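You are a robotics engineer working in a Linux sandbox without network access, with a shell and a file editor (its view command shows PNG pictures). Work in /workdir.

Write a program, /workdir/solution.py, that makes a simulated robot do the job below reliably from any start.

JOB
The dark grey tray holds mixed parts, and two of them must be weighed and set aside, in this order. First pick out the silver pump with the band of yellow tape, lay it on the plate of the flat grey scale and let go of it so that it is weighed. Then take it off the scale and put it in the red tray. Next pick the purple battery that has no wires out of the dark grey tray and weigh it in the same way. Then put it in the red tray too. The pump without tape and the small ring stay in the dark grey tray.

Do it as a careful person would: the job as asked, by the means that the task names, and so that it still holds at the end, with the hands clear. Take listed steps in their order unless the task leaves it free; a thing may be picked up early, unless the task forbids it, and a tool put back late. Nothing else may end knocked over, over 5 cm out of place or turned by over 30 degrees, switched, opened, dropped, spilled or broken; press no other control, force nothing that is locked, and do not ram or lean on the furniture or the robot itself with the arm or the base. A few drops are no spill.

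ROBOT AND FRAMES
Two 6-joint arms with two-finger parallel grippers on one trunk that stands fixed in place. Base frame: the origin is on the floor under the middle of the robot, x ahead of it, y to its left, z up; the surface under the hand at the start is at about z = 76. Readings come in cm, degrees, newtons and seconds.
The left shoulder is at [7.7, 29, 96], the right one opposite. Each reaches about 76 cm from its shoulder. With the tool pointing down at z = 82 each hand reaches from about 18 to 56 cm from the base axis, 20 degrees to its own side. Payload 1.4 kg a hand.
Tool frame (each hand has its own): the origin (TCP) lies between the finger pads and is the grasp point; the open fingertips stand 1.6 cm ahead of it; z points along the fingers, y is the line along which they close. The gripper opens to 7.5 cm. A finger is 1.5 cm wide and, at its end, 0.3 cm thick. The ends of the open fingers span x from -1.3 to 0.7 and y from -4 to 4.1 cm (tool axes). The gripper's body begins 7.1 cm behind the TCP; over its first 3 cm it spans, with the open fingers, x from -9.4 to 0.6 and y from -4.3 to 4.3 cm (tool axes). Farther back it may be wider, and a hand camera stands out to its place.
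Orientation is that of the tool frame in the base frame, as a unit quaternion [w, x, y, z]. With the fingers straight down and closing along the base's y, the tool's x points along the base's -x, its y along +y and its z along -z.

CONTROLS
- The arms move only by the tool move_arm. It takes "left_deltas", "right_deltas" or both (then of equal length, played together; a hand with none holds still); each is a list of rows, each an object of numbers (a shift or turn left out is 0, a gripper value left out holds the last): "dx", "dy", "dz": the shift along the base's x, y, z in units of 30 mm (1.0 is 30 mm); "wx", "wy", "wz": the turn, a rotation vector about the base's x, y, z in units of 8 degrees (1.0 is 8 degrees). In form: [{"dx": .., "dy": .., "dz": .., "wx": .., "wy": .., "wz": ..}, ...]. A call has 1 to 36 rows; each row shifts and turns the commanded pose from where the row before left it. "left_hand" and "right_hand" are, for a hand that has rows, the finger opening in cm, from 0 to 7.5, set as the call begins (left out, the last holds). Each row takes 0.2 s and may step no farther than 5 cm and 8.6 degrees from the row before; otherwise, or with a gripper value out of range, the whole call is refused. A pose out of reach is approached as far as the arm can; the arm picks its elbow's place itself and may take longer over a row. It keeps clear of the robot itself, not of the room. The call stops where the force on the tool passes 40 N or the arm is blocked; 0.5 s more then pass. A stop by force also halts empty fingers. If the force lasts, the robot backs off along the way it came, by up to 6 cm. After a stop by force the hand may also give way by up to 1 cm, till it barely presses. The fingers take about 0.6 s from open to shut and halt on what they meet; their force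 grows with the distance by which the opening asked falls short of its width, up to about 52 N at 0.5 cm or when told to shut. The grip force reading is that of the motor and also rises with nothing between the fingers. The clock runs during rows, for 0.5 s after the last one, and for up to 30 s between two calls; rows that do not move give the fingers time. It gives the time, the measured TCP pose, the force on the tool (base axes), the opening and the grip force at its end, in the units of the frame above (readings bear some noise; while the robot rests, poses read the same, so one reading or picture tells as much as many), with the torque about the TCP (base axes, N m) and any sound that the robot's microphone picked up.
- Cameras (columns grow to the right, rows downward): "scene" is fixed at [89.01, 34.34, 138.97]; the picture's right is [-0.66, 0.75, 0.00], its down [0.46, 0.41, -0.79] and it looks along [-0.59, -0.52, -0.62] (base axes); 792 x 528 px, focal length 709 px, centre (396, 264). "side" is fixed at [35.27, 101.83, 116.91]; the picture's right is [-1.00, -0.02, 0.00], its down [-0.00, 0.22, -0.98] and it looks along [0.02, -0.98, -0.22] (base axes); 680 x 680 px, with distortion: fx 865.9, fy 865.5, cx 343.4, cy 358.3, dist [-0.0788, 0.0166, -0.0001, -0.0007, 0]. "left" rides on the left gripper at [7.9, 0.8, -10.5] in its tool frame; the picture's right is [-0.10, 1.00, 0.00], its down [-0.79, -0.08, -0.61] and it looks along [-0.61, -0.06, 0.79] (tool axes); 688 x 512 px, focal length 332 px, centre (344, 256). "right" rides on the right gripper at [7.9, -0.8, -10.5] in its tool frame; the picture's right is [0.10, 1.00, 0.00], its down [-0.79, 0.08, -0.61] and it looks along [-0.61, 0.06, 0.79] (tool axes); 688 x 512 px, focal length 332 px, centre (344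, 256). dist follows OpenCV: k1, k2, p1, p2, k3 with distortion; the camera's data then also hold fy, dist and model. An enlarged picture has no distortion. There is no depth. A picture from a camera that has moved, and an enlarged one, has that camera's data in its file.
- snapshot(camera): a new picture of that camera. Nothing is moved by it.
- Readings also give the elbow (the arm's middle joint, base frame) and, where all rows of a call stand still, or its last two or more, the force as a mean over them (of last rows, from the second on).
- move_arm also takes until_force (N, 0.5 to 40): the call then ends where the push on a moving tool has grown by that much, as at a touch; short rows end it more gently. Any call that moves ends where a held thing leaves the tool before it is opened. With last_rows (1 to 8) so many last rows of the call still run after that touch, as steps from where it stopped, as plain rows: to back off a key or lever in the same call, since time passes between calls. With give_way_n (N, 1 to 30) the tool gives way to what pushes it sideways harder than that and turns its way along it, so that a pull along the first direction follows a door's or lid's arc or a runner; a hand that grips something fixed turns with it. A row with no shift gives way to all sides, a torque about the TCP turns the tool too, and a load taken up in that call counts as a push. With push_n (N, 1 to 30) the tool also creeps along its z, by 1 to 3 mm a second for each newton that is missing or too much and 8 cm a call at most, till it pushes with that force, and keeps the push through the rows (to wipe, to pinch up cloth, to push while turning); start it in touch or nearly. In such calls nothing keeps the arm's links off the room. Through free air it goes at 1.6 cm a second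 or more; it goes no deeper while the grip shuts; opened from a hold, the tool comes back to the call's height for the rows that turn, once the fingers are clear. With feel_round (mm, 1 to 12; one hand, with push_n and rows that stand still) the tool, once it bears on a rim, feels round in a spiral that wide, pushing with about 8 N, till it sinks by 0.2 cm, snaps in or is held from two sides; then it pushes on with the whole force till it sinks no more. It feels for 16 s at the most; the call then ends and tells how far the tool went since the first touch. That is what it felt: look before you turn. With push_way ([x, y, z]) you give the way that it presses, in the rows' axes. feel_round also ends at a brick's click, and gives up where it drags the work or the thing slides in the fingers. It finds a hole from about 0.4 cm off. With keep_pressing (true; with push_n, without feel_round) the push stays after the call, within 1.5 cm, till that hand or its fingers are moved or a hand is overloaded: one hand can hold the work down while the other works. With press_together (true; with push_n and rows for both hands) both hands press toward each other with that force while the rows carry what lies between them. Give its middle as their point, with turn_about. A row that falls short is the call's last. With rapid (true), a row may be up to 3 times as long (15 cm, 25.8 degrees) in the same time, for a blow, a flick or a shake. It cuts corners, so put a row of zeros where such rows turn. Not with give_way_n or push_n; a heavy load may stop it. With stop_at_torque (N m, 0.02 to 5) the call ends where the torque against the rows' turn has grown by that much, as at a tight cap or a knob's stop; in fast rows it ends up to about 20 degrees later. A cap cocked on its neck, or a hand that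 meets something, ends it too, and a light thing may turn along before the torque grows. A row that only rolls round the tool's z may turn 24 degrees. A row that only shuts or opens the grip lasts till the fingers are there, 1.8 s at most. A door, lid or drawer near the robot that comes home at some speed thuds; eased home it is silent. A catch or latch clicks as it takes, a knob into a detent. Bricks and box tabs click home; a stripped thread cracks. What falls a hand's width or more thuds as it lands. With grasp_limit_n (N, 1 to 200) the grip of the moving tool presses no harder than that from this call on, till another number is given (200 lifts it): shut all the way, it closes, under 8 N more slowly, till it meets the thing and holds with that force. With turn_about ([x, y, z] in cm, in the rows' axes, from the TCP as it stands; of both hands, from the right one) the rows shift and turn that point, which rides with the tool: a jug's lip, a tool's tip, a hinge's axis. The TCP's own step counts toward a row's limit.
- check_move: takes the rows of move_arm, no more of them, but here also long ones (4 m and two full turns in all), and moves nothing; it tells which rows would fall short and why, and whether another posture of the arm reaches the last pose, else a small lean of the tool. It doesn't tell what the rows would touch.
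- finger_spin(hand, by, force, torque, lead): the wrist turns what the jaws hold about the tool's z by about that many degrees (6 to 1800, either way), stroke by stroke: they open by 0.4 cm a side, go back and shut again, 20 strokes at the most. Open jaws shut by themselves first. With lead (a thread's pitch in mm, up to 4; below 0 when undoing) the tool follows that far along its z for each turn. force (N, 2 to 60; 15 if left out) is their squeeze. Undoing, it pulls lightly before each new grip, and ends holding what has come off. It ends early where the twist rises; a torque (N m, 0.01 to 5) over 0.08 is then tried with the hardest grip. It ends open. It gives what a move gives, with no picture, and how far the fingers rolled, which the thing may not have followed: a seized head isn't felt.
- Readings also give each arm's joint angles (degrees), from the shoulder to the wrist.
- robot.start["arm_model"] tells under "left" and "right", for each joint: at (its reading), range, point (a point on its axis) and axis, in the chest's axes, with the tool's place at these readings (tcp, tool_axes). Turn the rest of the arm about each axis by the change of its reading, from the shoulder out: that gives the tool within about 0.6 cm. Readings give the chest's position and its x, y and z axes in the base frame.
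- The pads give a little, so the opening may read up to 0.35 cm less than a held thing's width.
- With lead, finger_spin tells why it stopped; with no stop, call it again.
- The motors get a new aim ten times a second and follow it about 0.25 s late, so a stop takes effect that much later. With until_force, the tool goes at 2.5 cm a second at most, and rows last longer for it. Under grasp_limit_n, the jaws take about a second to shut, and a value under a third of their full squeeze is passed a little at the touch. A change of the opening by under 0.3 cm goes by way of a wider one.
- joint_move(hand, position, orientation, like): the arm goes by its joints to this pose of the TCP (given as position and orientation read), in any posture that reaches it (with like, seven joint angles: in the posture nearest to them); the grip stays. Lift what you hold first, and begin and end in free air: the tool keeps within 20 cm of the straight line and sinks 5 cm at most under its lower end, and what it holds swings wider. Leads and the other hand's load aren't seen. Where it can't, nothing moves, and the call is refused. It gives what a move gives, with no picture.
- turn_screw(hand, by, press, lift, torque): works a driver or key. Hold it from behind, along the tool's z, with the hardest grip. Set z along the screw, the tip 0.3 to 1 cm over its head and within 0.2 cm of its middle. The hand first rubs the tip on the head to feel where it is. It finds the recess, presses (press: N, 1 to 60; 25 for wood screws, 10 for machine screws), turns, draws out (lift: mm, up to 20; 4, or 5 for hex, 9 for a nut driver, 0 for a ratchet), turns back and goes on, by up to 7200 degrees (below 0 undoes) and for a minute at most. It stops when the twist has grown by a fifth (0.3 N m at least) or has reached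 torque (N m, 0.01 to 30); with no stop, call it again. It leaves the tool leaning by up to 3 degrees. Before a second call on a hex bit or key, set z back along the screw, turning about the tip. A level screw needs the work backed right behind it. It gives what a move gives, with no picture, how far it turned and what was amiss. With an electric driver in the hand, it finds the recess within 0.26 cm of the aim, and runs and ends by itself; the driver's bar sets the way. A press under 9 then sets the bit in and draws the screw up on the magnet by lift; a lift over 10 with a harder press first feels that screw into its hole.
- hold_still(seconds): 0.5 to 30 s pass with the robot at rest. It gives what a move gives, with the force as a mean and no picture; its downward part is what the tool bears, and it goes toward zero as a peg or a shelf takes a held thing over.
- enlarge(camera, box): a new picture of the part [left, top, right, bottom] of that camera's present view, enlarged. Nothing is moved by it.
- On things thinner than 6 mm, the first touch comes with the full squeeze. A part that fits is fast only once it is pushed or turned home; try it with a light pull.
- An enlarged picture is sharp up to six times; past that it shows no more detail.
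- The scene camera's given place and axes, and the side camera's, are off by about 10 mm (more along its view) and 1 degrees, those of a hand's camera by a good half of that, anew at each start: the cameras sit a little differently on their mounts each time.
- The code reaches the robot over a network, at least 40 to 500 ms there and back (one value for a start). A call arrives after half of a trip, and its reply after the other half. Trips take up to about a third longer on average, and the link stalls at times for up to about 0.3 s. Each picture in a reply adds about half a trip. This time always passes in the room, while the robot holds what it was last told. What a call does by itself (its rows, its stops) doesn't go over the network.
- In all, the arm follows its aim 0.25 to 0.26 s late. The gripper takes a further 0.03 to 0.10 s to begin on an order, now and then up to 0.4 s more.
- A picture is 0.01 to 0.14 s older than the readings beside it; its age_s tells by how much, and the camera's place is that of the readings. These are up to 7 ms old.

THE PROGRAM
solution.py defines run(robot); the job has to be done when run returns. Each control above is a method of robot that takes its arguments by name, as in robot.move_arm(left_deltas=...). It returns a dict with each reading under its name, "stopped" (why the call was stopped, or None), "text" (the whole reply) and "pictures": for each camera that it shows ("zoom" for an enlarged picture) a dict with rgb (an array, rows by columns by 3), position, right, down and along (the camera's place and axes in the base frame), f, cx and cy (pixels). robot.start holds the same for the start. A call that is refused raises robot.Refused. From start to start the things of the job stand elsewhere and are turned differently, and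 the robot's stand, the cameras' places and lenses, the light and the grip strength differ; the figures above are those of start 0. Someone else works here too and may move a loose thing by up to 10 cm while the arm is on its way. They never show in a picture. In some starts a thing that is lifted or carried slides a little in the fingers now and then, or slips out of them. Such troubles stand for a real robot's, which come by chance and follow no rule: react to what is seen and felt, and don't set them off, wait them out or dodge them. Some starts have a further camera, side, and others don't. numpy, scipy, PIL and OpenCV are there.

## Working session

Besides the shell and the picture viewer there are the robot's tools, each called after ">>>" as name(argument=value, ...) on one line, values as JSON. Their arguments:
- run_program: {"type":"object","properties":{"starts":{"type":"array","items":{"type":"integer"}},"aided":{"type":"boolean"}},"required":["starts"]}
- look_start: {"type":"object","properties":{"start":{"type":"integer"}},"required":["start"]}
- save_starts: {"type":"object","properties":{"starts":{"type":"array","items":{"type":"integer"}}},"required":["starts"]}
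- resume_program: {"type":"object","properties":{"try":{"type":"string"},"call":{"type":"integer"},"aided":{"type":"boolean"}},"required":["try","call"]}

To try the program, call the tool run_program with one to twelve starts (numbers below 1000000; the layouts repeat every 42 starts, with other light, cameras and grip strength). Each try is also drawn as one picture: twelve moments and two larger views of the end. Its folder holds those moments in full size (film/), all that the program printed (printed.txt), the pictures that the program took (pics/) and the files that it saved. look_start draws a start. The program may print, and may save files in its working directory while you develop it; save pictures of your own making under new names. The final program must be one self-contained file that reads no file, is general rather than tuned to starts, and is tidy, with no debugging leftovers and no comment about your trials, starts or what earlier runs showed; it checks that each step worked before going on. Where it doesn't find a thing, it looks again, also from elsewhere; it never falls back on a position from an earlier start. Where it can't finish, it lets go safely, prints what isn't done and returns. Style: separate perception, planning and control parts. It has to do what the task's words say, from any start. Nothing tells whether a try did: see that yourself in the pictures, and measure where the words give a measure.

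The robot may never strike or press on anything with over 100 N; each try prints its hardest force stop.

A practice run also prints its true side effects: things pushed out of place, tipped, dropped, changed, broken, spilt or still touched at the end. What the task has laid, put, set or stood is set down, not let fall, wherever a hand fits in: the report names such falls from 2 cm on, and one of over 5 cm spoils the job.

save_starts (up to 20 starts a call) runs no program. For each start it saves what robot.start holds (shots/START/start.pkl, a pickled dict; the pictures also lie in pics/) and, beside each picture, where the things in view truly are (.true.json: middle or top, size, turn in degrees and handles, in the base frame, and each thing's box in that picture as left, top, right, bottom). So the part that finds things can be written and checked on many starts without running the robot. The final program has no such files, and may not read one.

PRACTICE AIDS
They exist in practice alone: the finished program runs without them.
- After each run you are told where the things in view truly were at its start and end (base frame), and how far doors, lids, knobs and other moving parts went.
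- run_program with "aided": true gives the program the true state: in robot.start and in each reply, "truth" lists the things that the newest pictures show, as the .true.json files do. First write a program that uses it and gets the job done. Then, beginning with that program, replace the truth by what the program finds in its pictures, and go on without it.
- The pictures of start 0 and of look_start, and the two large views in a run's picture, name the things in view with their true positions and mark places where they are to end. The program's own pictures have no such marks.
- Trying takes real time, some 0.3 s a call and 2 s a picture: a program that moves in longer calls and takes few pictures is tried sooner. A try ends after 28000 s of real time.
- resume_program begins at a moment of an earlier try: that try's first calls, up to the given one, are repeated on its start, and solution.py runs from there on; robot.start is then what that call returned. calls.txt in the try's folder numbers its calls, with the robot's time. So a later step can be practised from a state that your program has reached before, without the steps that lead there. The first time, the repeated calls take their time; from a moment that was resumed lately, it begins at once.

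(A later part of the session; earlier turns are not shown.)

```bash
cd /workdir; cat src/40_planning.py
```

```text
# ======================================================================================================
# Planning
# ======================================================================================================

DOWN = pose(np.diag([-1.0, 1.0, -1.0]))
BEAM_FRONT, BEAM_TOP = 16.5, 89.5
STRAIGHTEST_ELBOW = 24.0
# How far each joint trails its command, where that is regular enough to be made up for.
JOINT_PLAY = np.array([0.15, 0.72, 0.0, 0.0, 0.2, 0.2])
JOINT_SAG = np.array([0.0, 0.1, 0.0, 0.0, 0.0, 0.0])
FINGER_GAPS = np.array([0.12, 0.27, 0.42, 0.57, 0.75])
YAWS = np.arange(0, 360, 90)
PITCHES = np.arange(0, 36, 5)
MOST_LEAN = 25.0

Grasp = namedtuple('Grasp', 'hand hold approach opening')


class Arm:
    """The kinematics of one arm: a turning base, three pitch joints and a two-joint wrist."""

    def __init__(self, model, chest):
        moving = [k for k, (low, high) in enumerate(model['range']) if high > low]
        self.low, self.high = np.array(model['range'])[moving].T
        self.low[2] = STRAIGHTEST_ELBOW
        self.rest = np.array(model['at'])[moving]
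        self.points = points = apply(chest, np.array(model['point'])[moving])
        self.axes = axes = unit(np.array(model['axis'])[moving] @ chest[:3, :3].T)
        self.rest_tool = tool = chest @ pose(np.transpose(model['tool_axes']), model['tcp'])
        wrist = points[5] + axes[5] * ((points[4] - points[5]) @ axes[5])
        self.base, self.wrist_in_tool = points[0], apply(inv(tool), wrist[None])[0]
        outward = unit((wrist - self.base) * [1, 1, 0])
        across, plane = np.cross(UP, outward), outward + 1j * UP
        hinge = np.cross(tool[:3, 2], across)
        chain = (np.vstack([points[1:4], wrist]) - self.base) @ plane
        self.shoulder, self.links = chain[0], np.diff(chain)
        self.hand_link = self.links[2] / (hinge @ plane)
        self.signs = np.sign([axes[0, 2], *(axes[1:4] @ -across), axes[4] @ hinge, axes[5] @ tool[:3, 2]])
        self.rest_angles = self._angles(tool)

    def _angles(self, tools):
        """Angles between the links. Places in the arm's upright plane are complex numbers."""
        wrist = tools[..., :3, :3] @ self.wrist_in_tool + tools[..., :3, 3] - self.base
        outward = unit(wrist * [1, 1, 0])
        across, plane = np.cross(UP, outward), outward + 1j * UP
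        hinge = unit(np.cross(tools[..., :3, 2], across))
        hand = self.hand_link * (hinge * plane).sum(-1)
        span = (wrist * plane).sum(-1) - hand - self.shoulder
        upper, fore, length = abs(self.links[0]), abs(self.links[1]), abs(span)
        cosine = (upper ** 2 + length ** 2 - fore ** 2) / (2 * upper * length)
        upper_way = np.angle(span) + np.arccos(np.clip(cosine, -1, 1))
        fore_way = np.angle(span - upper * np.exp(1j * upper_way))
        return np.degrees(np.stack([
            np.arctan2(outward[..., 1], outward[..., 0]), upper_way, fore_way - upper_way, np.angle(hand) - fore_way,
            np.arcsin(np.clip((tools[..., :3, 2] * across).sum(-1), -1, 1)),
            np.arctan2((tools[..., :3, 1] * hinge).sum(-1), -(tools[..., :3, 0] * hinge).sum(-1))], -1))

    def joints(self, tools):
        return self.rest + self.signs * (self._angles(tools) - self.rest_angles)

    def tools(self, joints):
        result = self.rest_tool
        for k in reversed(range(len(self.axes))):
            about = pose(turn(np.multiply.outer(joints[..., k] - self.rest[k], self.axes[k])), self.points[k])
            result = about @ pose(position=-self.points[k]) @ result
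        return result

    def strain(self, tools):
        """A cost that is 0 well within reach and infinite out of it."""
        joints = self.joints(tools)
        margin = np.minimum(joints - self.low, self.high - joints)
        return np.where(margin.min(-1) < 8, np.inf, (ramp(-margin, -28, -8) ** 2).sum(-1))

    def drawn_in(self, tools):
        """The poses, moved towards the base wherever they would stretch the arm too far."""
        for _ in range(12):
            far = self.joints(tools)[:, 2:3] < STRAIGHTEST_ELBOW
            tools = shifted(tools, 0.25 * far * unit((self.base - tools[:, :3, 3]) * [1, 1, 0]))
        return tools

    def taut(self, command, reading, step):
        """The command that takes up the joints' play for a step from the reading, without moving the tool yet."""
        commanded, here, there = self.joints(np.stack([command, reading, corrected(reading, step)]))
        way = np.sign(there - here)
        play = np.maximum(way * (here + way * JOINT_PLAY - JOINT_SAG - commanded), 0)
        taken_up = way * np.minimum(play, 2 * JOINT_PLAY) * ramp(np.abs(there - here), 0.04, 0.2)
        return corrected(command, difference(self.tools(commanded + taken_up), self.tools(commanded)))

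    def raised(self, command, height):
        """The command raised by the shoulder alone, so that no other joint makes the tool dip first."""
        joints = self.joints(command)
        change = difference(self.tools(joints + np.eye(6)[1]), self.tools(joints))
        return corrected(command, change * height / change[2])

    def path(self, start, end, level, stride):
        """Poses from start to end along a straight line of the joints, arching up to the given level."""
        ends = np.clip(self.joints(np.stack([start, end])), self.low, self.high)
        share = np.linspace(0, 1, 200)[:, None]
        line = self.tools(ends[0] + share * (ends[1] - ends[0]))
        line = corrected(line, (1 - share) * difference(start, line[0]) + share * difference(end, line[-1]))
        run = np.r_[0, np.cumsum(norm(np.diff(line[:, :2, 3], axis=0), axis=1))]
        arch = np.minimum(start[2, 3] + 2 * run, end[2, 3] + 2 * (run[-1] - run))
        line[:, 2, 3] = np.maximum(np.linspace(start[2, 3], end[2, 3], len(line)), np.minimum(arch, level))
        steps = difference(line[1:], line[:-1])
        effort = np.r_[0, np.cumsum(np.maximum(norm(steps[:, :3], axis=1), norm(steps[:, 3:], axis=1) / 2.2))]
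        count = int(effort[-1] / stride) + 1
        return [*line[np.searchsorted(effort, effort[-1] * np.arange(1, count) / count)], end]


def pinch(clearance, enough):
    """A cost that grows as a clearance shrinks."""
    return 2.5 * np.maximum(enough - clearance, 0) ** 2


def touch(clearance, enough):
    """As `pinch`, with more where something would be touched."""
    return pinch(clearance, enough) + 3 * ramp(-clearance, -0.25, 0)


def body_cost(tools):
    """The cost of the camera or the gripper's body coming near the bench or the robot's own beam."""
    camera = apply(tools, CAMERA_IN_TOOL)[..., 0, :]
    body = apply(tools, grid([0.6, -9.4], [-5, 5], [-6]))
    lowest = np.minimum(camera[..., 2] - CAMERA_RADIUS, body[..., 2].min(-1)) - BENCH_Z
    off_beam = signed_distance(camera[..., 0] - BEAM_FRONT, camera[..., 2] - BEAM_TOP) - CAMERA_RADIUS
    return np.where((off_beam < 1) | (lowest < 3), np.inf, 0.1 * pinch(lowest, 6) + 0.1 * pinch(off_beam, 4))


def sight_cost(tools, part):
    """The cost of a tray's wall hiding the part from the hand's camera."""
    if not isinstance(part.holder, Tray):
        return 0.0
    tray, middle = part.holder, part.local[:3, 3]
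    sight = apply(inv(tray.place) @ tools, CAMERA_IN_TOOL)[:, 0] - middle
    at_rim = middle + sight * (tray.height - middle[2]) / np.maximum(sight[:, 2:], 0.5)
    return ramp((np.abs(at_rim[:, :2]) - tray.half).max(1), -0.5, 2.5)


def clutter_distance(points, holder, clutter):
    """How near the low ones among some points come to the clutter in or on a holder, seen from above."""
    if not len(clutter):
        return 3.0
    local = apply(inv(holder.place), points)
    near = cKDTree(clutter).query(local[..., :2], distance_upper_bound=3)[0]
    return np.where(local[..., 2] < holder.floor + 2.6, near, 3).min(-1)


def lift_way(tool):
    """The step that raises the tool by 1 cm without moving it across its fingers."""
    way = UP - tool[2, 1] * tool[:3, 1]
    return way / way[2]


def hold_poses(part, yaw, offset, pitch, roll=0.0):
    """Tool poses in a lying part's frame, with the fingers as deep as the floor allows at that roll.

    With a yaw of 90 or 270 the fingers close on the part's ends, and stay above its nozzle.
    """
    pitched, rolled = np.radians(pitch), np.radians(np.abs(roll))
    depth = np.maximum((0.2 * part.radius + 0.33 - (part.radius + 0.4) * np.sin(rolled)) / np.cos(rolled), 0.16)
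    beyond = (depth - FINGER[0, 2] * np.sin(pitched)) / np.cos(pitched)
    beyond = np.where(yaw % 180 * part.nozzle > 0, -NOZZLE_RADIUS, beyond)
    lean = flat_pose(offset, 0, 0, 0) @ spin(1, -pitch)
    return spin(2, yaw) @ lean @ DOWN @ flat_pose(0, 0, beyond - FINGERTIP, 0)


class Planner:
    """Chooses views, grasps and spots by their cost in reach and clearance."""

    def __init__(self, hands, scene):
        self.hands, self.scene = hands, scene

    def view(self, point, distance, side, in_use):
        """The hand and the tool pose for a steep look at a point, preferably from `side` degrees round."""
        pitch, swing, above, stretch = grid(np.arange(-15, 41, 5), np.arange(-60, 61, 20), [8, 13, 18], [1, 1.15, 1.3]).T
        sight = np.c_[0 * above, -np.sin(np.radians(above)), np.cos(np.radians(above))]
        choices = []
        for hand in self.hands:
            bearing = np.degrees(np.arctan2(*(point - hand.arm.base)[1::-1]))
            tools = shifted(spin(2, bearing + swing) @ spin(1, -pitch) @ DOWN, point)
            tools = tools @ pose(position=-apply(hand.eye.mount, (distance * stretch)[:, None] * sight))
            ray = unit(point - apply(tools, CAMERA_IN_TOOL)[:, 0])
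            cost = (hand.strain(tools) + 6 * (1 + ray[:, 2]) + (stretch - 1) + 0.01 * np.abs(above - 18)
                    + 0.01 * np.abs(swing - side) + 0.4 * (hand is not in_use)
                    + np.where(tools[:, 2, 3] < BENCH_Z + 10.5, np.inf, 0))
            if hand.load or not in_use.load:
                choices.append((cost.min(), hand, tools[cost.argmin()]))
        cost, hand, tool = min(choices, key=lambda choice: choice[0])
        return (hand, tool) if np.isfinite(cost) else (None, None)

    def clearance(self, points, part, holder):
        """How far points lie from everything but the part itself."""
        distances = [each.distance(apply(inv(each.place), points), each is holder) for each in self.scene.fixtures
                     if each.place is not None and (each is not holder or isinstance(each, Tray))]
        distances += [other.distance(apply(inv(other.place), points)) for other in self.scene.parts
                      if other is not part and other.holder is holder]
        return np.min(distances + [np.full(points.shape[:-1], 9.0)], 0)

    def finger_costs(self, tools, hold, part, holder, gaps, clutter=()):
        """The cost of each finger standing open by each of the gaps, by finger and gap."""
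        costs = []
        for side in (1, -1):
            for gap in gaps:
                points = apply(tools @ flat_pose(0, side * (part.grip_half(hold) + gap), 0, 0), finger_skin(side))
                cost = touch(self.clearance(points, part, holder).min(-1), 0.75) + 0.55 * pinch(gap, 0.7)
                costs.append(cost + 0.7 * touch(clutter_distance(points, holder, clutter), 0.8))
        return np.reshape(costs, (2, len(gaps)) + tools.shape[:-2])

    def camera_cost(self, tools, part):
        """The cost of the hand's camera coming near a tray or the scale."""
        return touch(self.clearance(apply(tools, CAMERA_IN_TOOL)[..., 0, :], part, Bench) - CAMERA_RADIUS, 1.2)

    def widest_opening(self, hand, part):
        """How far the fingers can open round a part before they come near something else."""
        half = part.grip_half(hand.hold)
        fingers = np.vstack([finger_skin(side) + [0, side * half, 0] for side in (1, -1)])
        room = self.clearance(apply(hand.place, fingers), part, part.holder).min()
        return 2 * (half + np.clip(0.6 * room, 0, 0.3 / max(abs(hand.place[2, 1]), 0.2)))

    def spots(self, part, goal):
        """The places where the part can lie on the goal, and their costs."""
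        x, y, yaw = grid(np.arange(-4.8, 4.9, 1.2), np.arange(-4.8, 4.9, 1.2), np.arange(0, 360, 15)).T
        middle = goal.plate_middle if isinstance(goal, Scale) else np.zeros(2)
        local = flat_pose(middle[0] + x, middle[1] + y, goal.floor + part.radius, yaw)
        ends = apply(local, part.axis_points())
        if isinstance(goal, Scale):
            margin = (goal.plate_half - np.abs(ends[..., :2] - middle)).min((1, 2)) - part.radius
            cost = np.where(margin < 1.6 * part.radius, np.inf, 0.05 * pinch(margin, 4))
        else:
            margin = self.clearance(apply(goal.place, ends), part, goal).min(1) - part.radius
            cost = np.where(margin < 0.5, np.inf, 0.25 * pinch(margin, 1.8))
            if part is not self.scene.parts[-1]:
                cost = cost + 0.3 * (1 - ramp(np.abs(ends[..., 1].mean(1)), 0, 1.2)) + 0.2 * np.abs(local[:, 1, 0])
        return goal.place @ local[np.isfinite(cost)], cost[np.isfinite(cost)]

    def layings(self, hand, part, goal, hold, spots):
        """The tool poses that lay a held part on the spots with some roll, and their costs, by spot and roll."""
        rolls = np.array([0, -8, 8, -16, 16])
        tools = spots[:, None] @ spin(0, rolls) @ hold
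        cost = np.maximum(hand.strain(tools), hand.strain(shifted(tools, 6 * UP))) + (rolls / 16) ** 2 * 0.7
        if isinstance(goal, Tray):
            near = np.isfinite(cost)
            fingers = self.finger_costs(tools[near], hold, part, goal, [0.3])
            cost[near] += fingers.sum((0, 1)) + self.camera_cost(tools[near], part)
        return tools, cost

    def later_costs(self, part, goal, spots):
        """For each spot on the scale, the cost of going on from there to the red tray."""
        least = np.full(len(spots), 9.0)
        if goal is self.scene.scale:
            last_spots, last_costs = self.spots(part, self.scene.target)
            for hand in self.hands:
                for yaw, pitch in grid(YAWS[::2], PITCHES[1::2]):
                    hold = hold_poses(part, yaw, 0, pitch)
                    onward = self.layings(hand, part, self.scene.target, hold, last_spots)[1] + last_costs[:, None]
                    cost = np.maximum(hand.strain(spots @ hold), hand.strain(shifted(spots @ hold, 6 * UP)))
                    least = np.minimum(least, cost + 0.4 * (pitch / 35) ** 2 + onward.min(initial=np.inf))
        return least - least.min(initial=9.0)

    def grasp(self, part, goal, clutter, misses):
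        """The best grasp for taking the part to the goal, or None. `misses` are tool poses tried in vain."""
        yaw, pitch, step, roll = grid(YAWS, PITCHES, np.arange(-4, 5), np.arange(-15, 16, 5)).T
        by_ends = yaw % 180 > 0
        offset = step * np.where(by_ends, 0.1, 0.18 * part.half)
        holds = hold_poses(part, yaw, offset, pitch, roll)
        tools = part.place @ spin(0, roll) @ holds
        fingers = self.finger_costs(tools, holds, part, part.holder, FINGER_GAPS, clutter)
        pairs = fingers[0][:, None] + fingers[1] + 1.5 * np.subtract.outer(FINGER_GAPS, FINGER_GAPS)[..., None] ** 2
        comfort = (pairs.min((0, 1)) + sight_cost(tools, part) + self.camera_cost(tools, part)
                   + np.where(by_ends, 3 + 3 * offset ** 2, 0.25 * offset ** 2)
                   + 0.4 * (pitch / 35) ** 2 + 0.5 * (roll / 15) ** 2)
        for miss in misses:
            comfort += np.exp(-((difference(tools, miss) / [2, 2, 2, 30, 30, 30]) ** 2).sum(-1))
        care = 3 if part.holder is self.scene.source else 1
        spots, spot_costs = self.spots(part, goal)
        spot_costs = spot_costs + self.later_costs(part, goal, spots)
        choices = []
        for hand in self.hands:
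            cost = care * (comfort + hand.strain(tools) / 2 + hand.strain(shifted(tools, 6 * UP)) / 2)
            for kind in grid(YAWS, PITCHES):
                alike = (yaw == kind[0]) & (pitch == kind[1])
                if np.isfinite(cost[alike]).any():
                    onward = self.layings(hand, part, goal, hold_poses(part, kind[0], 0, kind[1]), spots)[1]
                    cost[alike] += (onward + spot_costs[:, None]).min(initial=np.inf)
            choices.append((cost.min(), hand, cost.argmin()))
        cost, hand, k = min(choices, key=lambda choice: choice[0])
        if not np.isfinite(cost):
            return None
        gaps = grid(FINGER_GAPS, FINGER_GAPS)[pairs[..., k].argmin()]
        approach = spin(0, roll[k]) @ holds[k] @ flat_pose(0, (gaps[0] - gaps[1]) / 2, 0, 0)
        return Grasp(hand, holds[k], approach, 2 * part.grip_half(holds[k]) + gaps.sum())

    def regrasp(self, part, home, angle, clutter):
        """A grasp, and the pose in its tray to lay a pump down in, that turn it back by the angle or by some of it.

        The fingers lean one way to take it and the other way to lay it on one of its flats, near its home.
        """
        tray, left = part.holder, np.arange(0, abs(angle) + FLAT / 3, FLAT)
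        yaw, pitch, offset, share, aside, left = grid(YAWS[::2], PITCHES, [-0.8, 0, 0.8], [0.3, 0.5, 0.7],
                                                      np.linspace(0, 1, 5), left).T
        step = angle - np.sign(angle) * left
        first, last = -share * step, (1 - share) * step
        lean = np.maximum(np.abs(first), np.abs(last))
        holds = hold_poses(part, yaw, offset, pitch, lean)
        spots = shifted(home, -np.outer(aside, np.clip(home[:3, 3] @ home[:3, 1], -3, 3) * home[:3, 1])) @ spin(0, last)
        stages = [part.place @ spin(0, first) @ holds, tray.place @ spots @ holds]
        cost = np.where((lean > MOST_LEAN) | (np.abs(step) < FLAT / 3), np.inf, left / FLAT + (lean / MOST_LEAN) ** 2)
        for tools in stages:
            cost += self.finger_costs(tools, holds, part, tray, [0.5], clutter).sum((0, 1)) + 0.25 * offset ** 2
            cost += self.camera_cost(tools, part) + sight_cost(tools, part) / 2
        costs = np.array([cost + sum(hand.strain(tools) for tools in stages) + hand.strain(shifted(stages[0], 6 * UP))
                          for hand in self.hands])
        which, k = np.unravel_index(costs.argmin(), costs.shape)
        if not np.isfinite(costs.min()):
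            return None, None
        return Grasp(self.hands[which], holds[k], spin(0, first[k]) @ holds[k], 2 * part.radius + 1.0), spots[k]

    def escape(self, hand, clutter):
        """The level shift along the finger pads that takes a gripped part clear of its neighbours."""
        part, steps = hand.load, np.linspace(-1.6, 1.6, 9)
        shifts = np.outer(steps, unit(np.cross(hand.place[:3, 1], UP)))
        skin = part.skin(np.linspace(-part.half, part.half + part.nozzle, 12), [-90, 0, 90])
        body = apply(shifted(part.place, shifts), skin)
        fingers = self.finger_costs(shifted(hand.place, shifts), hand.hold, part, part.holder, [0], clutter)
        cost = (pinch(self.clearance(body, part, part.holder).min(-1), 1.0) + fingers.sum((0, 1))
                + 0.5 * pinch(clutter_distance(body, part.holder, clutter), 2.4))
        return shifts[np.argmin(cost + 0.1 * np.abs(steps))]

    def laying(self, hand, part, goal):
        """The part's pose in the goal's frame on laying it there, level if the arm allows it; or None."""
        spots, spot_costs = self.spots(part, goal)
        spot_costs = spot_costs + self.later_costs(part, goal, spots)
        for tilt in (0, 7, -7, 14, -14):
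            tilted = shifted(spots @ spin(1, tilt), part.half * abs(np.sin(np.radians(tilt))) * UP)
            tools, cost = self.layings(hand, part, goal, hand.hold, tilted)
            cost = cost + spot_costs[:, None] + 0.002 * norm(difference(tools, hand.place)[..., 3:], axis=-1)
            if np.isfinite(cost).any():
                return inv(goal.place) @ tools[np.unravel_index(cost.argmin(), cost.shape)] @ inv(hand.hold)
        return None
```

```bash
cd /workdir; cat src/10_geometry.py src/20_shapes.py src/devlog.py; cat dev/build.py
```

```text
"""Weighs the taped pump and then the bare battery, and sets each aside in the red tray.

Perception fits known shapes to the edges and colours in the hand cameras' pictures. Each fit also tells
how far the hand truly is from where its motors say. Planning chooses the hand, the grasp and the spot to
lay the part on, by reach and clearance. Control moves in short, checked steps and starts a step anew
when a part has been moved or has slipped. Lengths are in cm and angles in degrees.
"""
from collections import namedtuple
from functools import cached_property

import cv2
import numpy as np
from numpy.linalg import inv, norm
from scipy.spatial import cKDTree
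from scipy.spatial.transform import Rotation

# ======================================================================================================
# Geometry
# ======================================================================================================

UP = np.array([0.0, 0.0, 1.0])


def turn(vector):
    """Rotation matrix (or a stack of them) for a rotation vector."""
    vector = np.asarray(vector, float)
    return Rotation.from_rotvec(vector.reshape(-1, 3), degrees=True).as_matrix().reshape(vector.shape + (3,))


def turn_vector(matrix):
    return Rotation.from_matrix(matrix.reshape(-1, 3, 3)).as_rotvec(degrees=True).reshape(matrix.shape[:-1])


def unit(vector):
    return vector / np.maximum(norm(vector, axis=-1, keepdims=True), 1e-9)


def ramp(value, low, high):
    return np.clip((value - low) / (high - low), 0, 1)


def grid(*axes):
    """All combinations of the given values, one to a row."""
    return np.stack(np.meshgrid(*axes, indexing='ij'), -1).reshape(-1, len(axes)).astype(float)


def pose(rotation=np.eye(3), position=(0, 0, 0)):
    """Homogeneous transform (or a stack of them)."""
    rotation, position = np.asarray(rotation, float), np.asarray(position, float)
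    result = np.zeros(np.broadcast_shapes(rotation.shape[:-2], position.shape[:-1]) + (4, 4))
    result[..., :3, :3], result[..., :3, 3], result[..., 3, 3] = rotation, position, 1
    return result


def spin(axis, angle):
    """Transform that turns about axis 0, 1 or 2."""
    return pose(turn(np.multiply.outer(angle, np.eye(3)[axis])))


def flat_pose(x, y, z, yaw):
    return pose(position=np.stack(np.broadcast_arrays(x, y, z), -1)) @ spin(2, yaw)


def levelled(transform, z):
    """The pose at height z with the same heading, but neither pitch nor roll."""
    return flat_pose(*transform[:2, 3], z, np.degrees(np.arctan2(transform[1, 0], transform[0, 0])))


def shifted(transform, shift):
    return pose(position=shift) @ transform


def corrected(transform, error):
    """The transform shifted by error[:3] and turned about its own origin by error[3:], in base axes."""
    return pose(turn(error[..., 3:]) @ transform[..., :3, :3], transform[..., :3, 3] + error[..., :3])


def difference(target, start):
    """The shift and the turn that take one pose to another, as `corrected` uses them."""
    rotation = target[..., :3, :3] @ np.swapaxes(start[..., :3, :3], -1, -2)
    return np.concatenate([target[..., :3, 3] - start[..., :3, 3], turn_vector(rotation)], -1)


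def apart(one, other):
    """Distance and angle between two poses."""
    change = difference(one, other)
    return norm(change[:3]), norm(change[3:])


def apply(transform, points):
    return points @ np.swapaxes(transform[..., :3, :3], -1, -2) + transform[..., None, :3, 3]


def trace(corners, step):
    """An outline: evenly spaced points along a polyline, each followed by its direction."""
    corners = np.asarray(corners, float)
    run = np.r_[0, np.cumsum(norm(np.diff(corners, axis=0), axis=1))]
    count = max(2, int(run[-1] / step))
    at = (np.arange(count) + 0.5) * run[-1] / count
    piece = np.searchsorted(run, at) - 1
    along = unit(corners[piece + 1] - corners[piece])
    return np.c_[corners[piece] + along * (at - run[piece])[:, None], along]


def rounded_box(half, radius, z, step=0.5, grow=0.0):
    """Counterclockwise outline of a level rectangle with round corners."""
    corners = [[sx * (half[0] - radius) + (radius + grow) * np.cos(angle),
                sy * (half[1] - radius) + (radius + grow) * np.sin(angle), z]
               for k, (sx, sy) in enumerate([(1, 1), (-1, 1), (-1, -1), (1, -1)])
               for angle in np.radians(90 * k + np.linspace(0, 90, 7))]
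    return trace(corners + corners[:1], step)


def facing(outline, eye):
    """How squarely the wall under each point of a counterclockwise outline faces the eye."""
    return (unit(eye - outline[:, :3]) * np.cross(outline[:, 3:], UP)).sum(1)


def signed_distance(*beyond):
    """Signed distance to a solid, from how far a point lies beyond its faces in square directions."""
    beyond = np.stack(np.broadcast_arrays(*beyond))
    return np.sqrt((np.maximum(beyond, 0) ** 2).sum(0)) + np.minimum(beyond.max(0), 0)


# ======================================================================================================
# Shapes of the things and of the gripper
# ======================================================================================================

BENCH_Z = 76.0
FINGERTIP = 1.6
CAMERA_IN_TOOL = np.array([[7.9, 0.0, -10.5]])
CAMERA_RADIUS = 2.0
WIDE_OPEN = 7.5
EMPTY_WIDTH = 0.35
NOZZLE_RADIUS = 0.5
# A pump's spouts: the y and z of their axes, their radius and their stretch along x. Then its two terminals.
SPOUTS = [(-0.35, 0.25, 0.5, (4.7, 5.6)), (0.5, 0.35, 0.23, (3.3, 3.9))]
TERMINALS = grid([-3.27, -3.13], [-0.8, 0.8], [0])
# A pump lies still on the flats of its casing, which are so far apart.
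FLAT = 30.0
# Sections of a finger: z, the x of its back and front edges, and its thickness (tool frame).
FINGER = np.array([(1.6, -0.8, 0.6, 0.3), (-1.2, -3.0, 0.65, 0.72), (-4.9, -6.0, 0.65, 2.35)])


class Bench:
    """The work surface. Like the trays and the scale, it can hold a part."""
    name, floor, height = 'bench', 0.0, 0.0
    place = pose(position=[0, 0, BENCH_Z])


class Tray:
    """An open box. Its frame lies in the middle of its foot, with x along its length.

    To tell it from things of a like size, a share (`purity`) of the points of its `face` must show its `finish`.
    """
    half, radius, wall, height, floor = np.array([7.5, 5.75]), 0.8, 0.3, 4.0, 0.3
    face = grid(np.linspace(-6, 6, 5), np.linspace(-4.4, 4.4, 4), [height])
    viewing_distance = 24.0

    def __init__(self, name, colour):
        self.name, self.colour, self.finish, self.place = name, colour, colour, None
        self.body, self.ground, self.purity = ('red', 'not red', 0.6) if colour == 'red' else ('not green', 'green', 0.7)

    def ring(self, grow, z=height, step=0.5):
        return rounded_box(self.half, self.radius, z, step, grow)

    def outline(self, eye):
        foot = self.ring(0, 0, 0.8)
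        return np.vstack([self.ring(0), self.ring(-self.wall), foot[facing(foot, eye) > 0.12]])

    def probes(self, eye):
        """Points on both sides of the silhouette, with the colours they should have."""
        outside = self.ring(0.17, step=0.8)
        return [(self.ring(-0.15, step=0.8)[:, :3], self.body), (outside[facing(outside, eye) < 0, :3], self.ground)]

    def signature(self, eye):
        """Points well inside and well outside, with the colours they should have."""
        outside = self.ring(1.2, step=2.5)
        return [(self.face, self.colour), (outside[facing(outside, eye) < 0, :3], self.ground)]

    def distance(self, points, from_inside):
        beyond = np.abs(points[..., :2]) - self.half
        if from_inside:
            return signed_distance(-beyond.max(-1) - self.wall, points[..., 2] - self.height)
        return signed_distance(beyond[..., 0], beyond[..., 1], points[..., 2] - self.height)

    def bears(self, part):
        """Whether the part lies inside, below the rim."""
        axis = apply(part.local, part.axis_points())
        return (np.abs(axis[:, :2]) < self.half).all() and axis[:, 2].max() < self.height


class Scale:
    """A flat plate. Its frame lies in the middle of its foot, with x pointing away from the display."""
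    name, half, radius, height, floor = 'scale', np.array([10.98, 8.47]), 1.8, 1.8, 1.8
    plate_middle, plate_half = np.array([1.8, 0.0]), np.array([7.0, 7.3])
    button = np.array([-8.6, -5.5, 2.0])
    face = grid(np.linspace(-9, 9, 10), np.linspace(-6.5, 6.5, 8), [height])
    viewing_distance = 30.0

    def __init__(self):
        self.finish, self.purity, self.place = 'plain', 0.53, None

    def ring(self, grow, step=0.5):
        return rounded_box(self.half, self.radius, self.height - 0.1, step, grow)

    def outline(self, eye):
        return self.ring(0)

    def probes(self, eye):
        return [(self.ring(-0.25, 1)[:, :3], 'not green'), (self.ring(0.25, 1)[:, :3], 'not pale')]

    def signature(self, eye):
        return [(grid(np.linspace(-9, 9, 5), np.linspace(-7, 7, 4), [self.height]), 'pale'),
                (self.ring(1.5, 3)[:, :3], 'not pale')]

    def distance(self, points, from_inside):
        beyond = np.abs(points[..., :2]) - self.half
        return signed_distance(beyond[..., 0], beyond[..., 1], points[..., 2] - self.height)

    def bears(self, part):
        """Whether the part lies wholly on the plate."""
        return (np.abs(apply(part.local, part.axis_points())[:, :2] - self.plate_middle) < self.plate_half - 0.5).all()


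class Part:
    """A cylinder with a coloured stretch, and perhaps a nozzle. Its frame lies in the cylinder's middle,
    with x along its axis. Its place is kept relative to whatever it lies in or on."""

    def __init__(self, name, colour, radius, half, bevel, coloured, seams=(), nozzle=0.0):
        self.name, self.colour, self.radius, self.half, self.bevel = name, colour, radius, half, bevel
        self.coloured, self.seams, self.nozzle = coloured, seams, nozzle
        self.holder = self.local = None

    @property
    def place(self):
        return self.holder.place @ self.local

    def skin(self, xs, angles, grow=0.0):
        """Surface points; angle 0 is the side towards z."""
        x, angle = grid(xs, np.radians(angles)).T
        return np.c_[x, (self.radius + grow) * np.sin(angle), (self.radius + grow) * np.cos(angle)]

    def outline(self, eye):
        """The edges that an eye on the z side sees."""
        edges = [trace(self.skin([0.15 - self.half, self.half - 0.15], [angle]), 0.2) for angle in (-82, 82)]
        edges += [trace(self.skin([x], np.linspace(-60, 60, 9), -0.02), 0.25) for x in self.seams]
        for end in (-1, 1):
            if end * eye[0] - self.half > 0.3 * eye[2] and not (end > 0 and self.nozzle):
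                edges.append(trace(self.skin([end * self.half], np.linspace(0, 360, 25), -self.bevel), 0.2))
            else:
                edges.append(trace(self.skin([end * (self.half - self.bevel / 2)], np.linspace(-60, 60, 9), -0.05), 0.15))
        return np.vstack(edges)

    def probes(self):
        """Points that should have the part's colour, and points round them that should not."""
        low, high = self.coloured
        stretch = np.linspace(low + 0.2, high - 0.2, 7)
        around = [self.skin(stretch, [-85, 85], 0.2), self.skin([high + 0.3, high + 0.7], [-40, 0, 40])]
        if low > -self.half:
            around.append(self.skin([low - 0.3], [-40, 0, 40]))
        on = self.skin(stretch, [-62, -42, -18, 18, 42, 62])
        return [(on, 'faintly ' + self.colour), (np.vstack(around), 'not ' + self.colour)]

    def lumps(self):
        """Convex pieces that cover the part, as corner points."""
        ring = np.arange(0, 360, 45)
        pieces = [self.skin([-self.half - 0.1, self.half + 0.1], ring, 0.05)]
        return pieces + ([self.skin([self.half, self.half + self.nozzle], ring, -0.25)] if self.nozzle else [])

    def axis_points(self):
        return grid(np.linspace(0.5 * self.radius - self.half, self.half + self.nozzle - self.radius, 6), [0], [0])

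    def grip_half(self, hold):
        """Half the width between fingers that hold the part across its middle, or by its ends."""
        return np.where(np.abs(hold[..., 0, 1]) > 0.7, self.half, self.radius)

    def distance(self, points):
        along = np.maximum(-self.half - points[..., 0], points[..., 0] - self.half - self.nozzle)
        return signed_distance(along, norm(points[..., 1:], axis=-1) - self.radius)


def finger_outline(opening):
    """The fingers' edges as the hand's camera sees them."""
    edges = [([(0.6, 0.25, 1.5), (0.64, 0.71, -1.22), (0.65, 1.54, -3.2)], 0.2),
             ([(0.57, 0.08, 1.55), (0.57, 0.24, 1.55)], 0.03),
             ([(0.45, 0.02, 1.6), (-0.55, 0.02, 1.6)], 0.15),
             ([(-1.56, 0.09, 1.0), (-3.99, 0.09, -2.8)], 0.25)]
    return np.vstack([trace((np.array(corners) + [0, opening / 2, 0]) * [1, side, 1], step)
                      for corners, step in edges for side in (1, -1)])


def gripper_lumps(opening):
    """Convex pieces that cover the gripper, as corner points in the tool frame."""
    sections = [grid([back, front], [0, thick], [z]) for z, back, front, thick in FINGER]
    pieces = [np.vstack(sections[:2]), np.vstack(sections[1:]), grid([0.7, -9.4], [0, 2.6], [-4.9, -7.1])]
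    half = max(4.4, opening / 2 + 2.6)
    return ([(piece + [0, opening / 2, 0]) * [1, side, 1] for piece in pieces for side in (1, -1)]
            + [grid([0.7, -9.4], [-half, half], [-5.6, -9])])


def finger_skin(side):
    """Points on the outer face of a finger whose inner face lies at y = 0."""
    points = []
    for z in (1.6, 0.8, 0, -0.8, -1.6, -2.2, -2.9, -3.8, -4.9):
        back, front, thick = [np.interp(-z, -FINGER[:, 0], FINGER[:, k]) for k in (1, 2, 3)]
        points += [(x, side * thick, z) for x in np.linspace(back, front, 4)]
    return np.array(points + [(-9.4, side * 2.4, -4.9)])




# ---- development log ----
import pickle as _pk, time as _tm, traceback as _tb
_L = open('log.txt', 'w')
_S = dict(t=0, truth={}, n=0, shots=[], calls=[], moves=[], last=None)
np.set_printoptions(precision=2, suppress=True, linewidth=220)
def _log(*a):
    print('%6.1f' % _S['t'], *a, file=_L, flush=True)
def _yaw(T): return np.degrees(np.arctan2(T[1, 0], T[0, 0]))
def _p(T): return '(%.2f %.2f %.2f y%.1f p%.1f)' % (*T[:3, 3], _yaw(T), np.degrees(np.arcsin(np.clip(T[2, 0], -1, 1))))
_N = {'dark grey tray': 'pump tray', 'red tray': 'reject tray', 'scale': 'bench scale', 'taped pump': 'yellow-taped pump', 'bare battery': 'bare battery cell', 'bare pump': 'bare pump'}
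def _true(o):
    t = _S['truth'].get(_N.get(o.name))
    if o is Bench: return Bench.place
    if not t: return None
    if isinstance(o, Part): return flat_pose(*t['centre'], t['yaw']) @ flat_pose(-1.29 if o.nozzle else 0, 0, 0, 0)
    return flat_pose(*t['centre'][:2], BENCH_Z, t['yaw'] + 90)
def _cmp(o, holder=None, local=None):
    T = _true(o)
    if T is None: return ''
    if isinstance(o, Part):
        H = _true(holder)
        if H is None: return ''
        if H[:3, 0] @ holder.place[:3, 0] < 0: H = H @ spin(2, 180)
        return 'TRUE ' + _p(inv(H) @ T)
    return 'TRUE ' + _p(T)
class _R:
    def __init__(s, r): s.r = r; s.start = r.start; s.Refused = r.Refused; s._t(r.start)
    def _t(s, rep):
        _S['t'] = rep.get('t', _S['t']); _S['last'] = rep
        for t in rep.get('truth') or []: _S['truth'][t['name']] = t
    def __getattr__(s, n):
        def f(**k):
            rep = getattr(s.r, n)(**k); _S['n'] += 1; s._t(rep)
            odd = [l for l in rep.get('text', '').split('\n') if not l.startswith(('t:', 'left_', 'right_', 'chest', 'left joints', 'right joints', 'truth')) and n != 'snapshot' and len(l) < 400]
            if odd: _log('#%d' % _S['n'], n, 'TEXT', odd)
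            return rep
        return f
def _wrap(cls, name, after):
    o = getattr(cls, name)
    def f(self, *a, **k):
        t0 = _tm.process_time(); pre = _state(self, a) if cls is Eye else None; _F.clear() if cls is Eye else None
        r = o(self, *a, **k)
        after(self, a, r, _tm.process_time() - t0)
        if pre: _S['calls'].append((name, pre, _state(self, a), _S['n'], dict(_S['truth'])))
        return r
    setattr(cls, name, f)
def _obj(o):
    if isinstance(o, Picture): return ('pic', o.k, np.packbits(o.hidden))
    if isinstance(o, Part): return ('part', o.name, _obj(o.holder), None if o.local is None else o.local.copy())
    if isinstance(o, (Tray, Scale)) or o is Bench: return ('fix', o.name, o.place)
    if isinstance(o, list): return [_obj(x) for x in o]
    return o
def _state(e, a): return dict(eye={k: _obj(v) for k, v in e.__dict__.items()}, args=[_obj(x) for x in a])
_pi = Picture.__init__
def _pinit(self, shot):
    _pi(self, shot); self.k = len(_S['shots'])
    _S['shots'].append({**shot, 'rgb': cv2.imencode('.png', shot['rgb'])[1]})
Picture.__init__ = _pinit
_F = []
_fit = fit
def fit(*a, **k):
    r = _fit(*a, **k); _F.append('%.0f/%.0f/%.0f' % (100 * r.support, 100 * r.tint, 100 * r.shown)); return r
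_wrap(Eye, 'calibrate', lambda s, a, r, t: _log('calibrate', r, _F, difference(s.mount, s.reported_mount)))
for _n in ('track', 'detect'):
    _wrap(Eye, _n, lambda s, a, r, t, _n=_n: _log(' ', _n, 'pic%d' % a[0].k, a[1].name, r, ' '.join(_F), *((_p(a[1].place), _cmp(a[1]), 'err', s.error) if r else ()), '%.1fs' % t))
_wrap(Eye, 'track_part', lambda s, a, r, t: _log('  track_part', 'pic%d' % a[0].k, r, ' '.join(_F), _p(a[1].local), _cmp(a[1], a[1].holder)))
_wrap(Eye, 'detect_part', lambda s, a, r, t: _log('  detect_part', 'pic%d' % a[0].k, a[1].name, ' '.join(_F), *[(x[0].name, _p(x[1]), _cmp(a[1], x[0])) for x in r], '%.1fs' % t))
_wrap(Eye, 'held_part', lambda s, a, r, t: _log('  held_part', 'pic%d' % a[0].k, ' '.join(_F), 'KEPT' if r is a[2] else _p(a[2] @ inv(r))))
_wrap(Eye, 'sweep', lambda s, a, r, t: _log('  sweep', 'pic%d' % a[0].k, r, ' '.join(_F), r and (_p(a[1].local), _cmp(a[1], a[2]))))
_wrap(Eye, 'roll_scores', lambda s, a, r, t: _log('  roll_scores', 'pic%d' % a[0].k, ' '.join(_F), ROLLS[r.argmax()], '%.2f' % r.max(), 'TRUE', _S['truth'].get('bare pump', {}).get('tilt')))
_wrap(Job, 'measure_roll', lambda s, a, r, t: _log('ROLL', r, 'TRUE', _S['truth'].get('bare pump', {}).get('tilt')))
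_wrap(Eye, 'clutter', lambda s, a, r, t: _log('  clutter', len(r)))
def _ori(T):
    R = T[:3, :3] @ DOWN[:3, :3]; y, r, p = Rotation.from_matrix(R).as_euler('ZXY', degrees=True); return '[%.2f %.2f %.2f yaw%.1f roll%.1f pitch%.1f]' % (*T[:3, 3], y, r, -p)
_wrap(Planner, 'grasp', lambda s, a, r, t: _log('PLAN grasp', a[0].name, '->', a[1].name, r and (r.hand.name, _ori(r.approach), 'open %.2f' % r.opening, r.hand.arm.joints(a[0].place @ r.approach)), '%.1fs' % t))
_wrap(Planner, 'regrasp', lambda s, a, r, t: _log('PLAN regrasp', a[2], r[0] and (r[0].hand.name, _ori(r[0].approach), _ori(r[1] @ r[0].hold), _p(r[1])), '%.1fs' % t))
_wrap(Planner, 'laying', lambda s, a, r, t: _log('PLAN laying', a[2].name, None if r is None else (_p(r), _ori(a[2].place @ r @ a[0].hold), a[0].arm.joints(a[2].place @ r @ a[0].hold)), '%.1fs' % t))
_wrap(Hand, 'follow', lambda s, a, r, t: _log('#%d' % _S['n'], s.name[0], len(a[0]), _ori(s.place), 'lag', difference(s.read, s.command), 'w%.2f' % s.width, 'g%.0f' % _S['last'][s.name + '_gripper_force'], 'F', np.round(_S['last'][s.name + '_wrist_force'])))
_wrap(Hand, 'follow', lambda s, a, r, t: _S['moves'].append((s.name, _S['n'], s.arm.joints(np.array(a[0])), s.arm.joints(s.read), s.load and s.load.name)))
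def _enter(cls, name):
    o = getattr(cls, name)
    def f(self, *a, **k):
        _log('>', name, *[x.name if hasattr(x, 'name') else _ori(x) if getattr(x, 'shape', 0) == (4, 4) else x for x in a if not isinstance(x, Picture)])
        return o(self, *a, **k)
    setattr(cls, name, f)
_wrap(Planner, 'escape', lambda s, a, r, t: _log('PLAN escape', r))
for _n in ('deliver', 'pick', 'lay', 'locate', 'find', 'look_at', 'put_back', 'rests_on'): _enter(Job, _n)
for _n in ('touch_down', 'nudge', 'park', 'sink', 'lift_off'): _enter(Hand, _n)
def _watch(s, a, r, t):
    if 'truth' in s.robot.start:
        s.robot.snapshot(camera=s.name)
        _log('   WATCH', r, *[(n[:6], _S['truth'][n]['centre'], _S['truth'][n]['yaw'], _S['truth'][n].get('tilt')) for n in ('yellow-taped pump', 'bare battery cell', 'bare pump') if n in _S['truth']])
for _n in ('set_fingers', 'rise', 'touch_down', 'lift_off'): _wrap(Hand, _n, _watch)
_si = Setback.__init__
def _sinit(s, *a): _si(s, *a); _log('SETBACK', *a)
Setback.__init__ = _sinit
_run = run
def run(robot):
    try:
        _run(_R(robot))
    except Exception:
        _log(_tb.format_exc()); raise
    finally:
        _log('END'); _pk.dump(dict(shots=_S['shots'], calls=_S['calls']), open('log.pkl', 'wb')); _pk.dump(_S['moves'], open('moves.pkl', 'wb'))
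import glob,sys
src=''.join(open(f).read() for f in sorted(glob.glob('/workdir/src/[0-9]*.py')))
open('/workdir/dev/sol.py','w').write(src)
if len(sys.argv)>1:
    open('/workdir/solution.py','w').write(src+(open('/workdir/src/devlog.py').read() if sys.argv[1]=='dev' else ''))
```

```bash
cd /workdir/dev; python3 build.py; cat t5.py; cat ed.py; cat tl.sh; cat rp.py; cat ../src/droptest.py
```

```text
from common import *; from sol import *; import sol,time,sys,types
np.set_printoptions(precision=0,suppress=True,linewidth=220)
def ori(T):
    R = T[:3, :3] @ DOWN[:3, :3]; y, r, p = Rotation.from_matrix(R).as_euler('ZXY', degrees=True); return '[%.1f %.1f y%.0f r%.0f p%.0f]' % (*T[:2, 3], y, r, -p)
for s in map(int,sys.argv[1:]):
    S=load(s); T=truth(s); J=Job(types.SimpleNamespace(start=S)); sc=J.scene
    for n,f in (('pump tray',sc.source),('bench scale',sc.scale),('reject tray',sc.target)): f.place=flat_pose(*T[n]['centre'][:2],76,T[n]['yaw']+90)
    print(s,*[f.place[:2,3] for f in sc.fixtures],T['reject tray']['yaw']+90)
    for n,p in zip(('yellow-taped pump','bare battery cell'),sc.parts):
        p.holder=sc.source; p.local=inv(sc.source.place)@flat_pose(*T[n]['centre'],T[n]['yaw'])@flat_pose(-1.29 if p.nozzle else 0,0,0,0)
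    cl=np.vstack([grid(np.arange(-4.9,1.2,.1),[1.4,3.8]),grid(np.arange(1.2,4.1,.1),[2.1,3.1]),[5.6,4.1]+1.35*np.c_[np.cos(np.arange(60)),np.sin(np.arange(60))]])
    for p in sc.parts:
        out='   '
        for goal in (sc.scale,sc.target):
            t0=time.time(); g=J.planner.grasp(p,goal,cl if p.holder is sc.source else cl[:0],[])
            if g is None: out+=' NONE'; break
            h=g.hand; h.hold=g.hold; h.read=p.place@g.approach; sp=J.planner.laying(h,p,goal); W=goal.place@sp@g.hold
            out+='%s %s o%.1f e%.0f -> %s (%.1f %.1f) e%.0f %.0fs | '%(h.name[0],ori(g.approach),g.opening,h.arm.joints(h.read)[2],ori(W),*sp[:2,3],h.arm.joints(W)[2],time.time()-t0)
            p.holder,p.local=goal,levelled(sp,goal.floor+p.radius)
        print(out,flush=True)
def sub(path, old, new, n=1):
    path='/workdir/'+path
    s=open(path).read(); assert s.count(old)==n,(path,old,s.count(old)); open(path,'w').write(s.replace(old,new))
G='src/10_geometry.py'; S='src/20_shapes.py'; P='src/30_perception.py'; L='src/40_planning.py'; C='src/50_control.py'; D='src/devlog.py'
#!/bin/bash
# tl.sh run t0 t1 width
awk -v a=$2 -v b=$3 '$1>=a && $1<=b' /workdir/runs/$1/log.txt | sed -E "s/\('yellow'/(Y/; s/\('bare b'/(B/; s/\('bare p'/(P/; s/dark grey tray/dark/; s/ p-?0\.0\)/)/g; s/ 76\.00//g; s/ +/ /g" | cut -c1-${4:-170}
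"""Replay of logged perception calls."""
from common import *; from sol import *; import sol
np.set_printoptions(precision=2,suppress=True,linewidth=220)
_C={}
def log(run):
    if run not in _C:
        _C.clear(); _C[run]=pickle.load(open(f'/workdir/runs/{run}/log.pkl','rb'))
    return _C[run]
def shot(run,k):
    s=dict(log(run)['shots'][k]); s['rgb']=cv2.imdecode(s['rgb'],1); return s
def state(run,st):
    sc=Scene(); named={o.name:o for o in sc.fixtures+sc.parts+[Bench]}
    def ob(o):
        if isinstance(o,list): return [ob(x) for x in o]
        if isinstance(o,tuple) and o and isinstance(o[0],str):
            if o[0]=='pic':
                P=Picture(shot(run,o[1])); P.k=o[1]; P.hidden=np.unpackbits(o[2]).reshape(P.hidden.shape)>0; return P
            x=named[o[1]]
            if o[0]=='fix':
                if x is not Bench: x.place=o[2]
            else: x.holder=ob(o[2]); x.local=o[3]
            return x
        return o
    e=object.__new__(Eye); e.__dict__.update({k:ob(v) for k,v in st['eye'].items()})
    return e,[ob(a) for a in st['args']]
def calls(run,name=None,pic=None):
    return [c for c in log(run)['calls'] if (name is None or c[0]==name) and (pic is None or (isinstance(c[1]['args'][0],tuple) and c[1]['args'][0][1]==pic))]
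def dots(im,P,placing,pts,col,Z=1):
    for u,v in P.pixels(apply(placing,pts[:,:3])):
        cv2.circle(im,(int(((u+.5)*Z-.5)*8),int(((v+.5)*Z-.5)*8)),6,col,-1,cv2.LINE_AA,3)
def overlay(run,pic,Z=1,crop=None,post=True):
    im=cv2.resize(shot(run,pic)['rgb'],None,fx=Z,fy=Z,interpolation=cv2.INTER_CUBIC); c0=None
    for c in calls(run,pic=pic):
        e,a=state(run,c[2] if post else c[1]); P=a[0]; o=a[1]; cam=e.camera(P)
        if c[0]=='held_part':
            pl=inv(e.mount)@towards(inv(a[2]),e.mount[:3,3]); dots(im,P,pl,o.outline(inv(pl)[:3,3]),(0,255,0),Z); c0=P.pixels(pl[:3,3])
        elif isinstance(o,Part):
            if o.holder is not None:
                pl=inv(cam)@towards(o.place,cam[:3,3]); dots(im,P,pl,o.outline(inv(pl)[:3,3]),(0,255,0),Z); c0=P.pixels(pl[:3,3])
        elif o.place is not None: dots(im,P,inv(cam)@o.place,o.outline((inv(o.place)@cam)[:3,3]),(0,255,255),Z)
    if crop and c0 is not None:
        x,y=np.clip(c0*Z-crop/2,0,np.array(im.shape[1::-1])-crop).astype(int); im=im[y:y+crop,x:x+crop]
    return im
def show(items,cols=3,Z=1,crop=None,path='/tmp/a.png',scale=1):
    ims=[overlay(r,k,Z,crop) for r,k in items]
    if scale!=1: ims=[cv2.resize(i,None,fx=scale,fy=scale,interpolation=cv2.INTER_AREA) for i in ims]
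    mosaic(ims,cols,path,[f'{r} {k}' for r,k in items])
if __name__=='__main__':
    import sys
    items=[];opt=dict()
    for a in sys.argv[1:]:
        if '=' in a: k,v=a.split('='); opt[k]=eval(v)
        elif '_' in a: run=a
        else: items.append((run,int(a)))
    show(items,**opt)


# ---- development: lets a part go at an awkward place, to test the recovery ----
_DROPS = {  # red tray x at the start -> [(part, goal, frame, x, y, yaw)]
    55.9: [('taped pump', 'scale', 'source', 1.0, -7.1, 0), ('bare battery', 'red tray', 'target', 0, 6.6, 0)],
    39.2: [('taped pump', 'scale', 'source', 2.5, -7.1, 0), ('bare battery', 'scale', 'source', 3.0, -7.0, 0)],
    53.4: [('taped pump', 'red tray', 'scale', 0, -9.9, 0), ('bare battery', 'scale', 'source', 0, -4.6, 0)],
    49.5: [('taped pump', 'scale', 'source', 0, -4.1, 0), ('bare battery', 'red tray', 'scale', -2, -9.3, 0)],
    48.7: [('taped pump', 'scale', 'source', 1, -6.5, 60), ('bare battery', 'scale', 'scale', -13, 0, 30)],
    37.7: [('taped pump', 'red tray', 'target', 0, 7.1, 0), ('bare battery', 'red tray', 'target', 0, 4.6, 0)],
}
_carry = Job.carry
def _drop(self, part, goal):
    key = [t['centre'][0] for t in self.robot.start['truth'] if t['name'] == 'reject tray'][0]
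    for d in _DROPS.get(key, []):
        if d[:2] == (part.name, goal.name):
            _DROPS[key].remove(d); hand = self.hand; best = []
            for yaw in (0, 180):
                for sign in ((1, -1) if d[2] == 'target' else (1,)):
                    for roll in (0, -15, 15):
                        T = getattr(self.scene, d[2]).place @ flat_pose(d[3], sign * d[4], (4.6 if d[2] != 'scale' else 3) + part.radius, d[5] + yaw) @ spin(0, roll) @ hand.hold
                        best.append((hand.strain(T[None])[0] + abs(roll) / 30 + 0.01 * apart(T, hand.place)[1], T))
            c, T = min(best, key=lambda b: b[0]); _log('DROP', d, c)
            if np.isfinite(c):
                hand.travel(shifted(T, 2 * UP), level=T[2, 3] + 2)
                hand.eye.track(hand.look(), getattr(self.scene, d[2]))
                hand.nudge(T); hand.nudge(T); hand.set_fingers(hand.width + 1)
                hand.nudge(shifted(T, 3 * UP))
                raise Setback('test drop')
    return _carry(self, part, goal)
Job.carry = _drop
```

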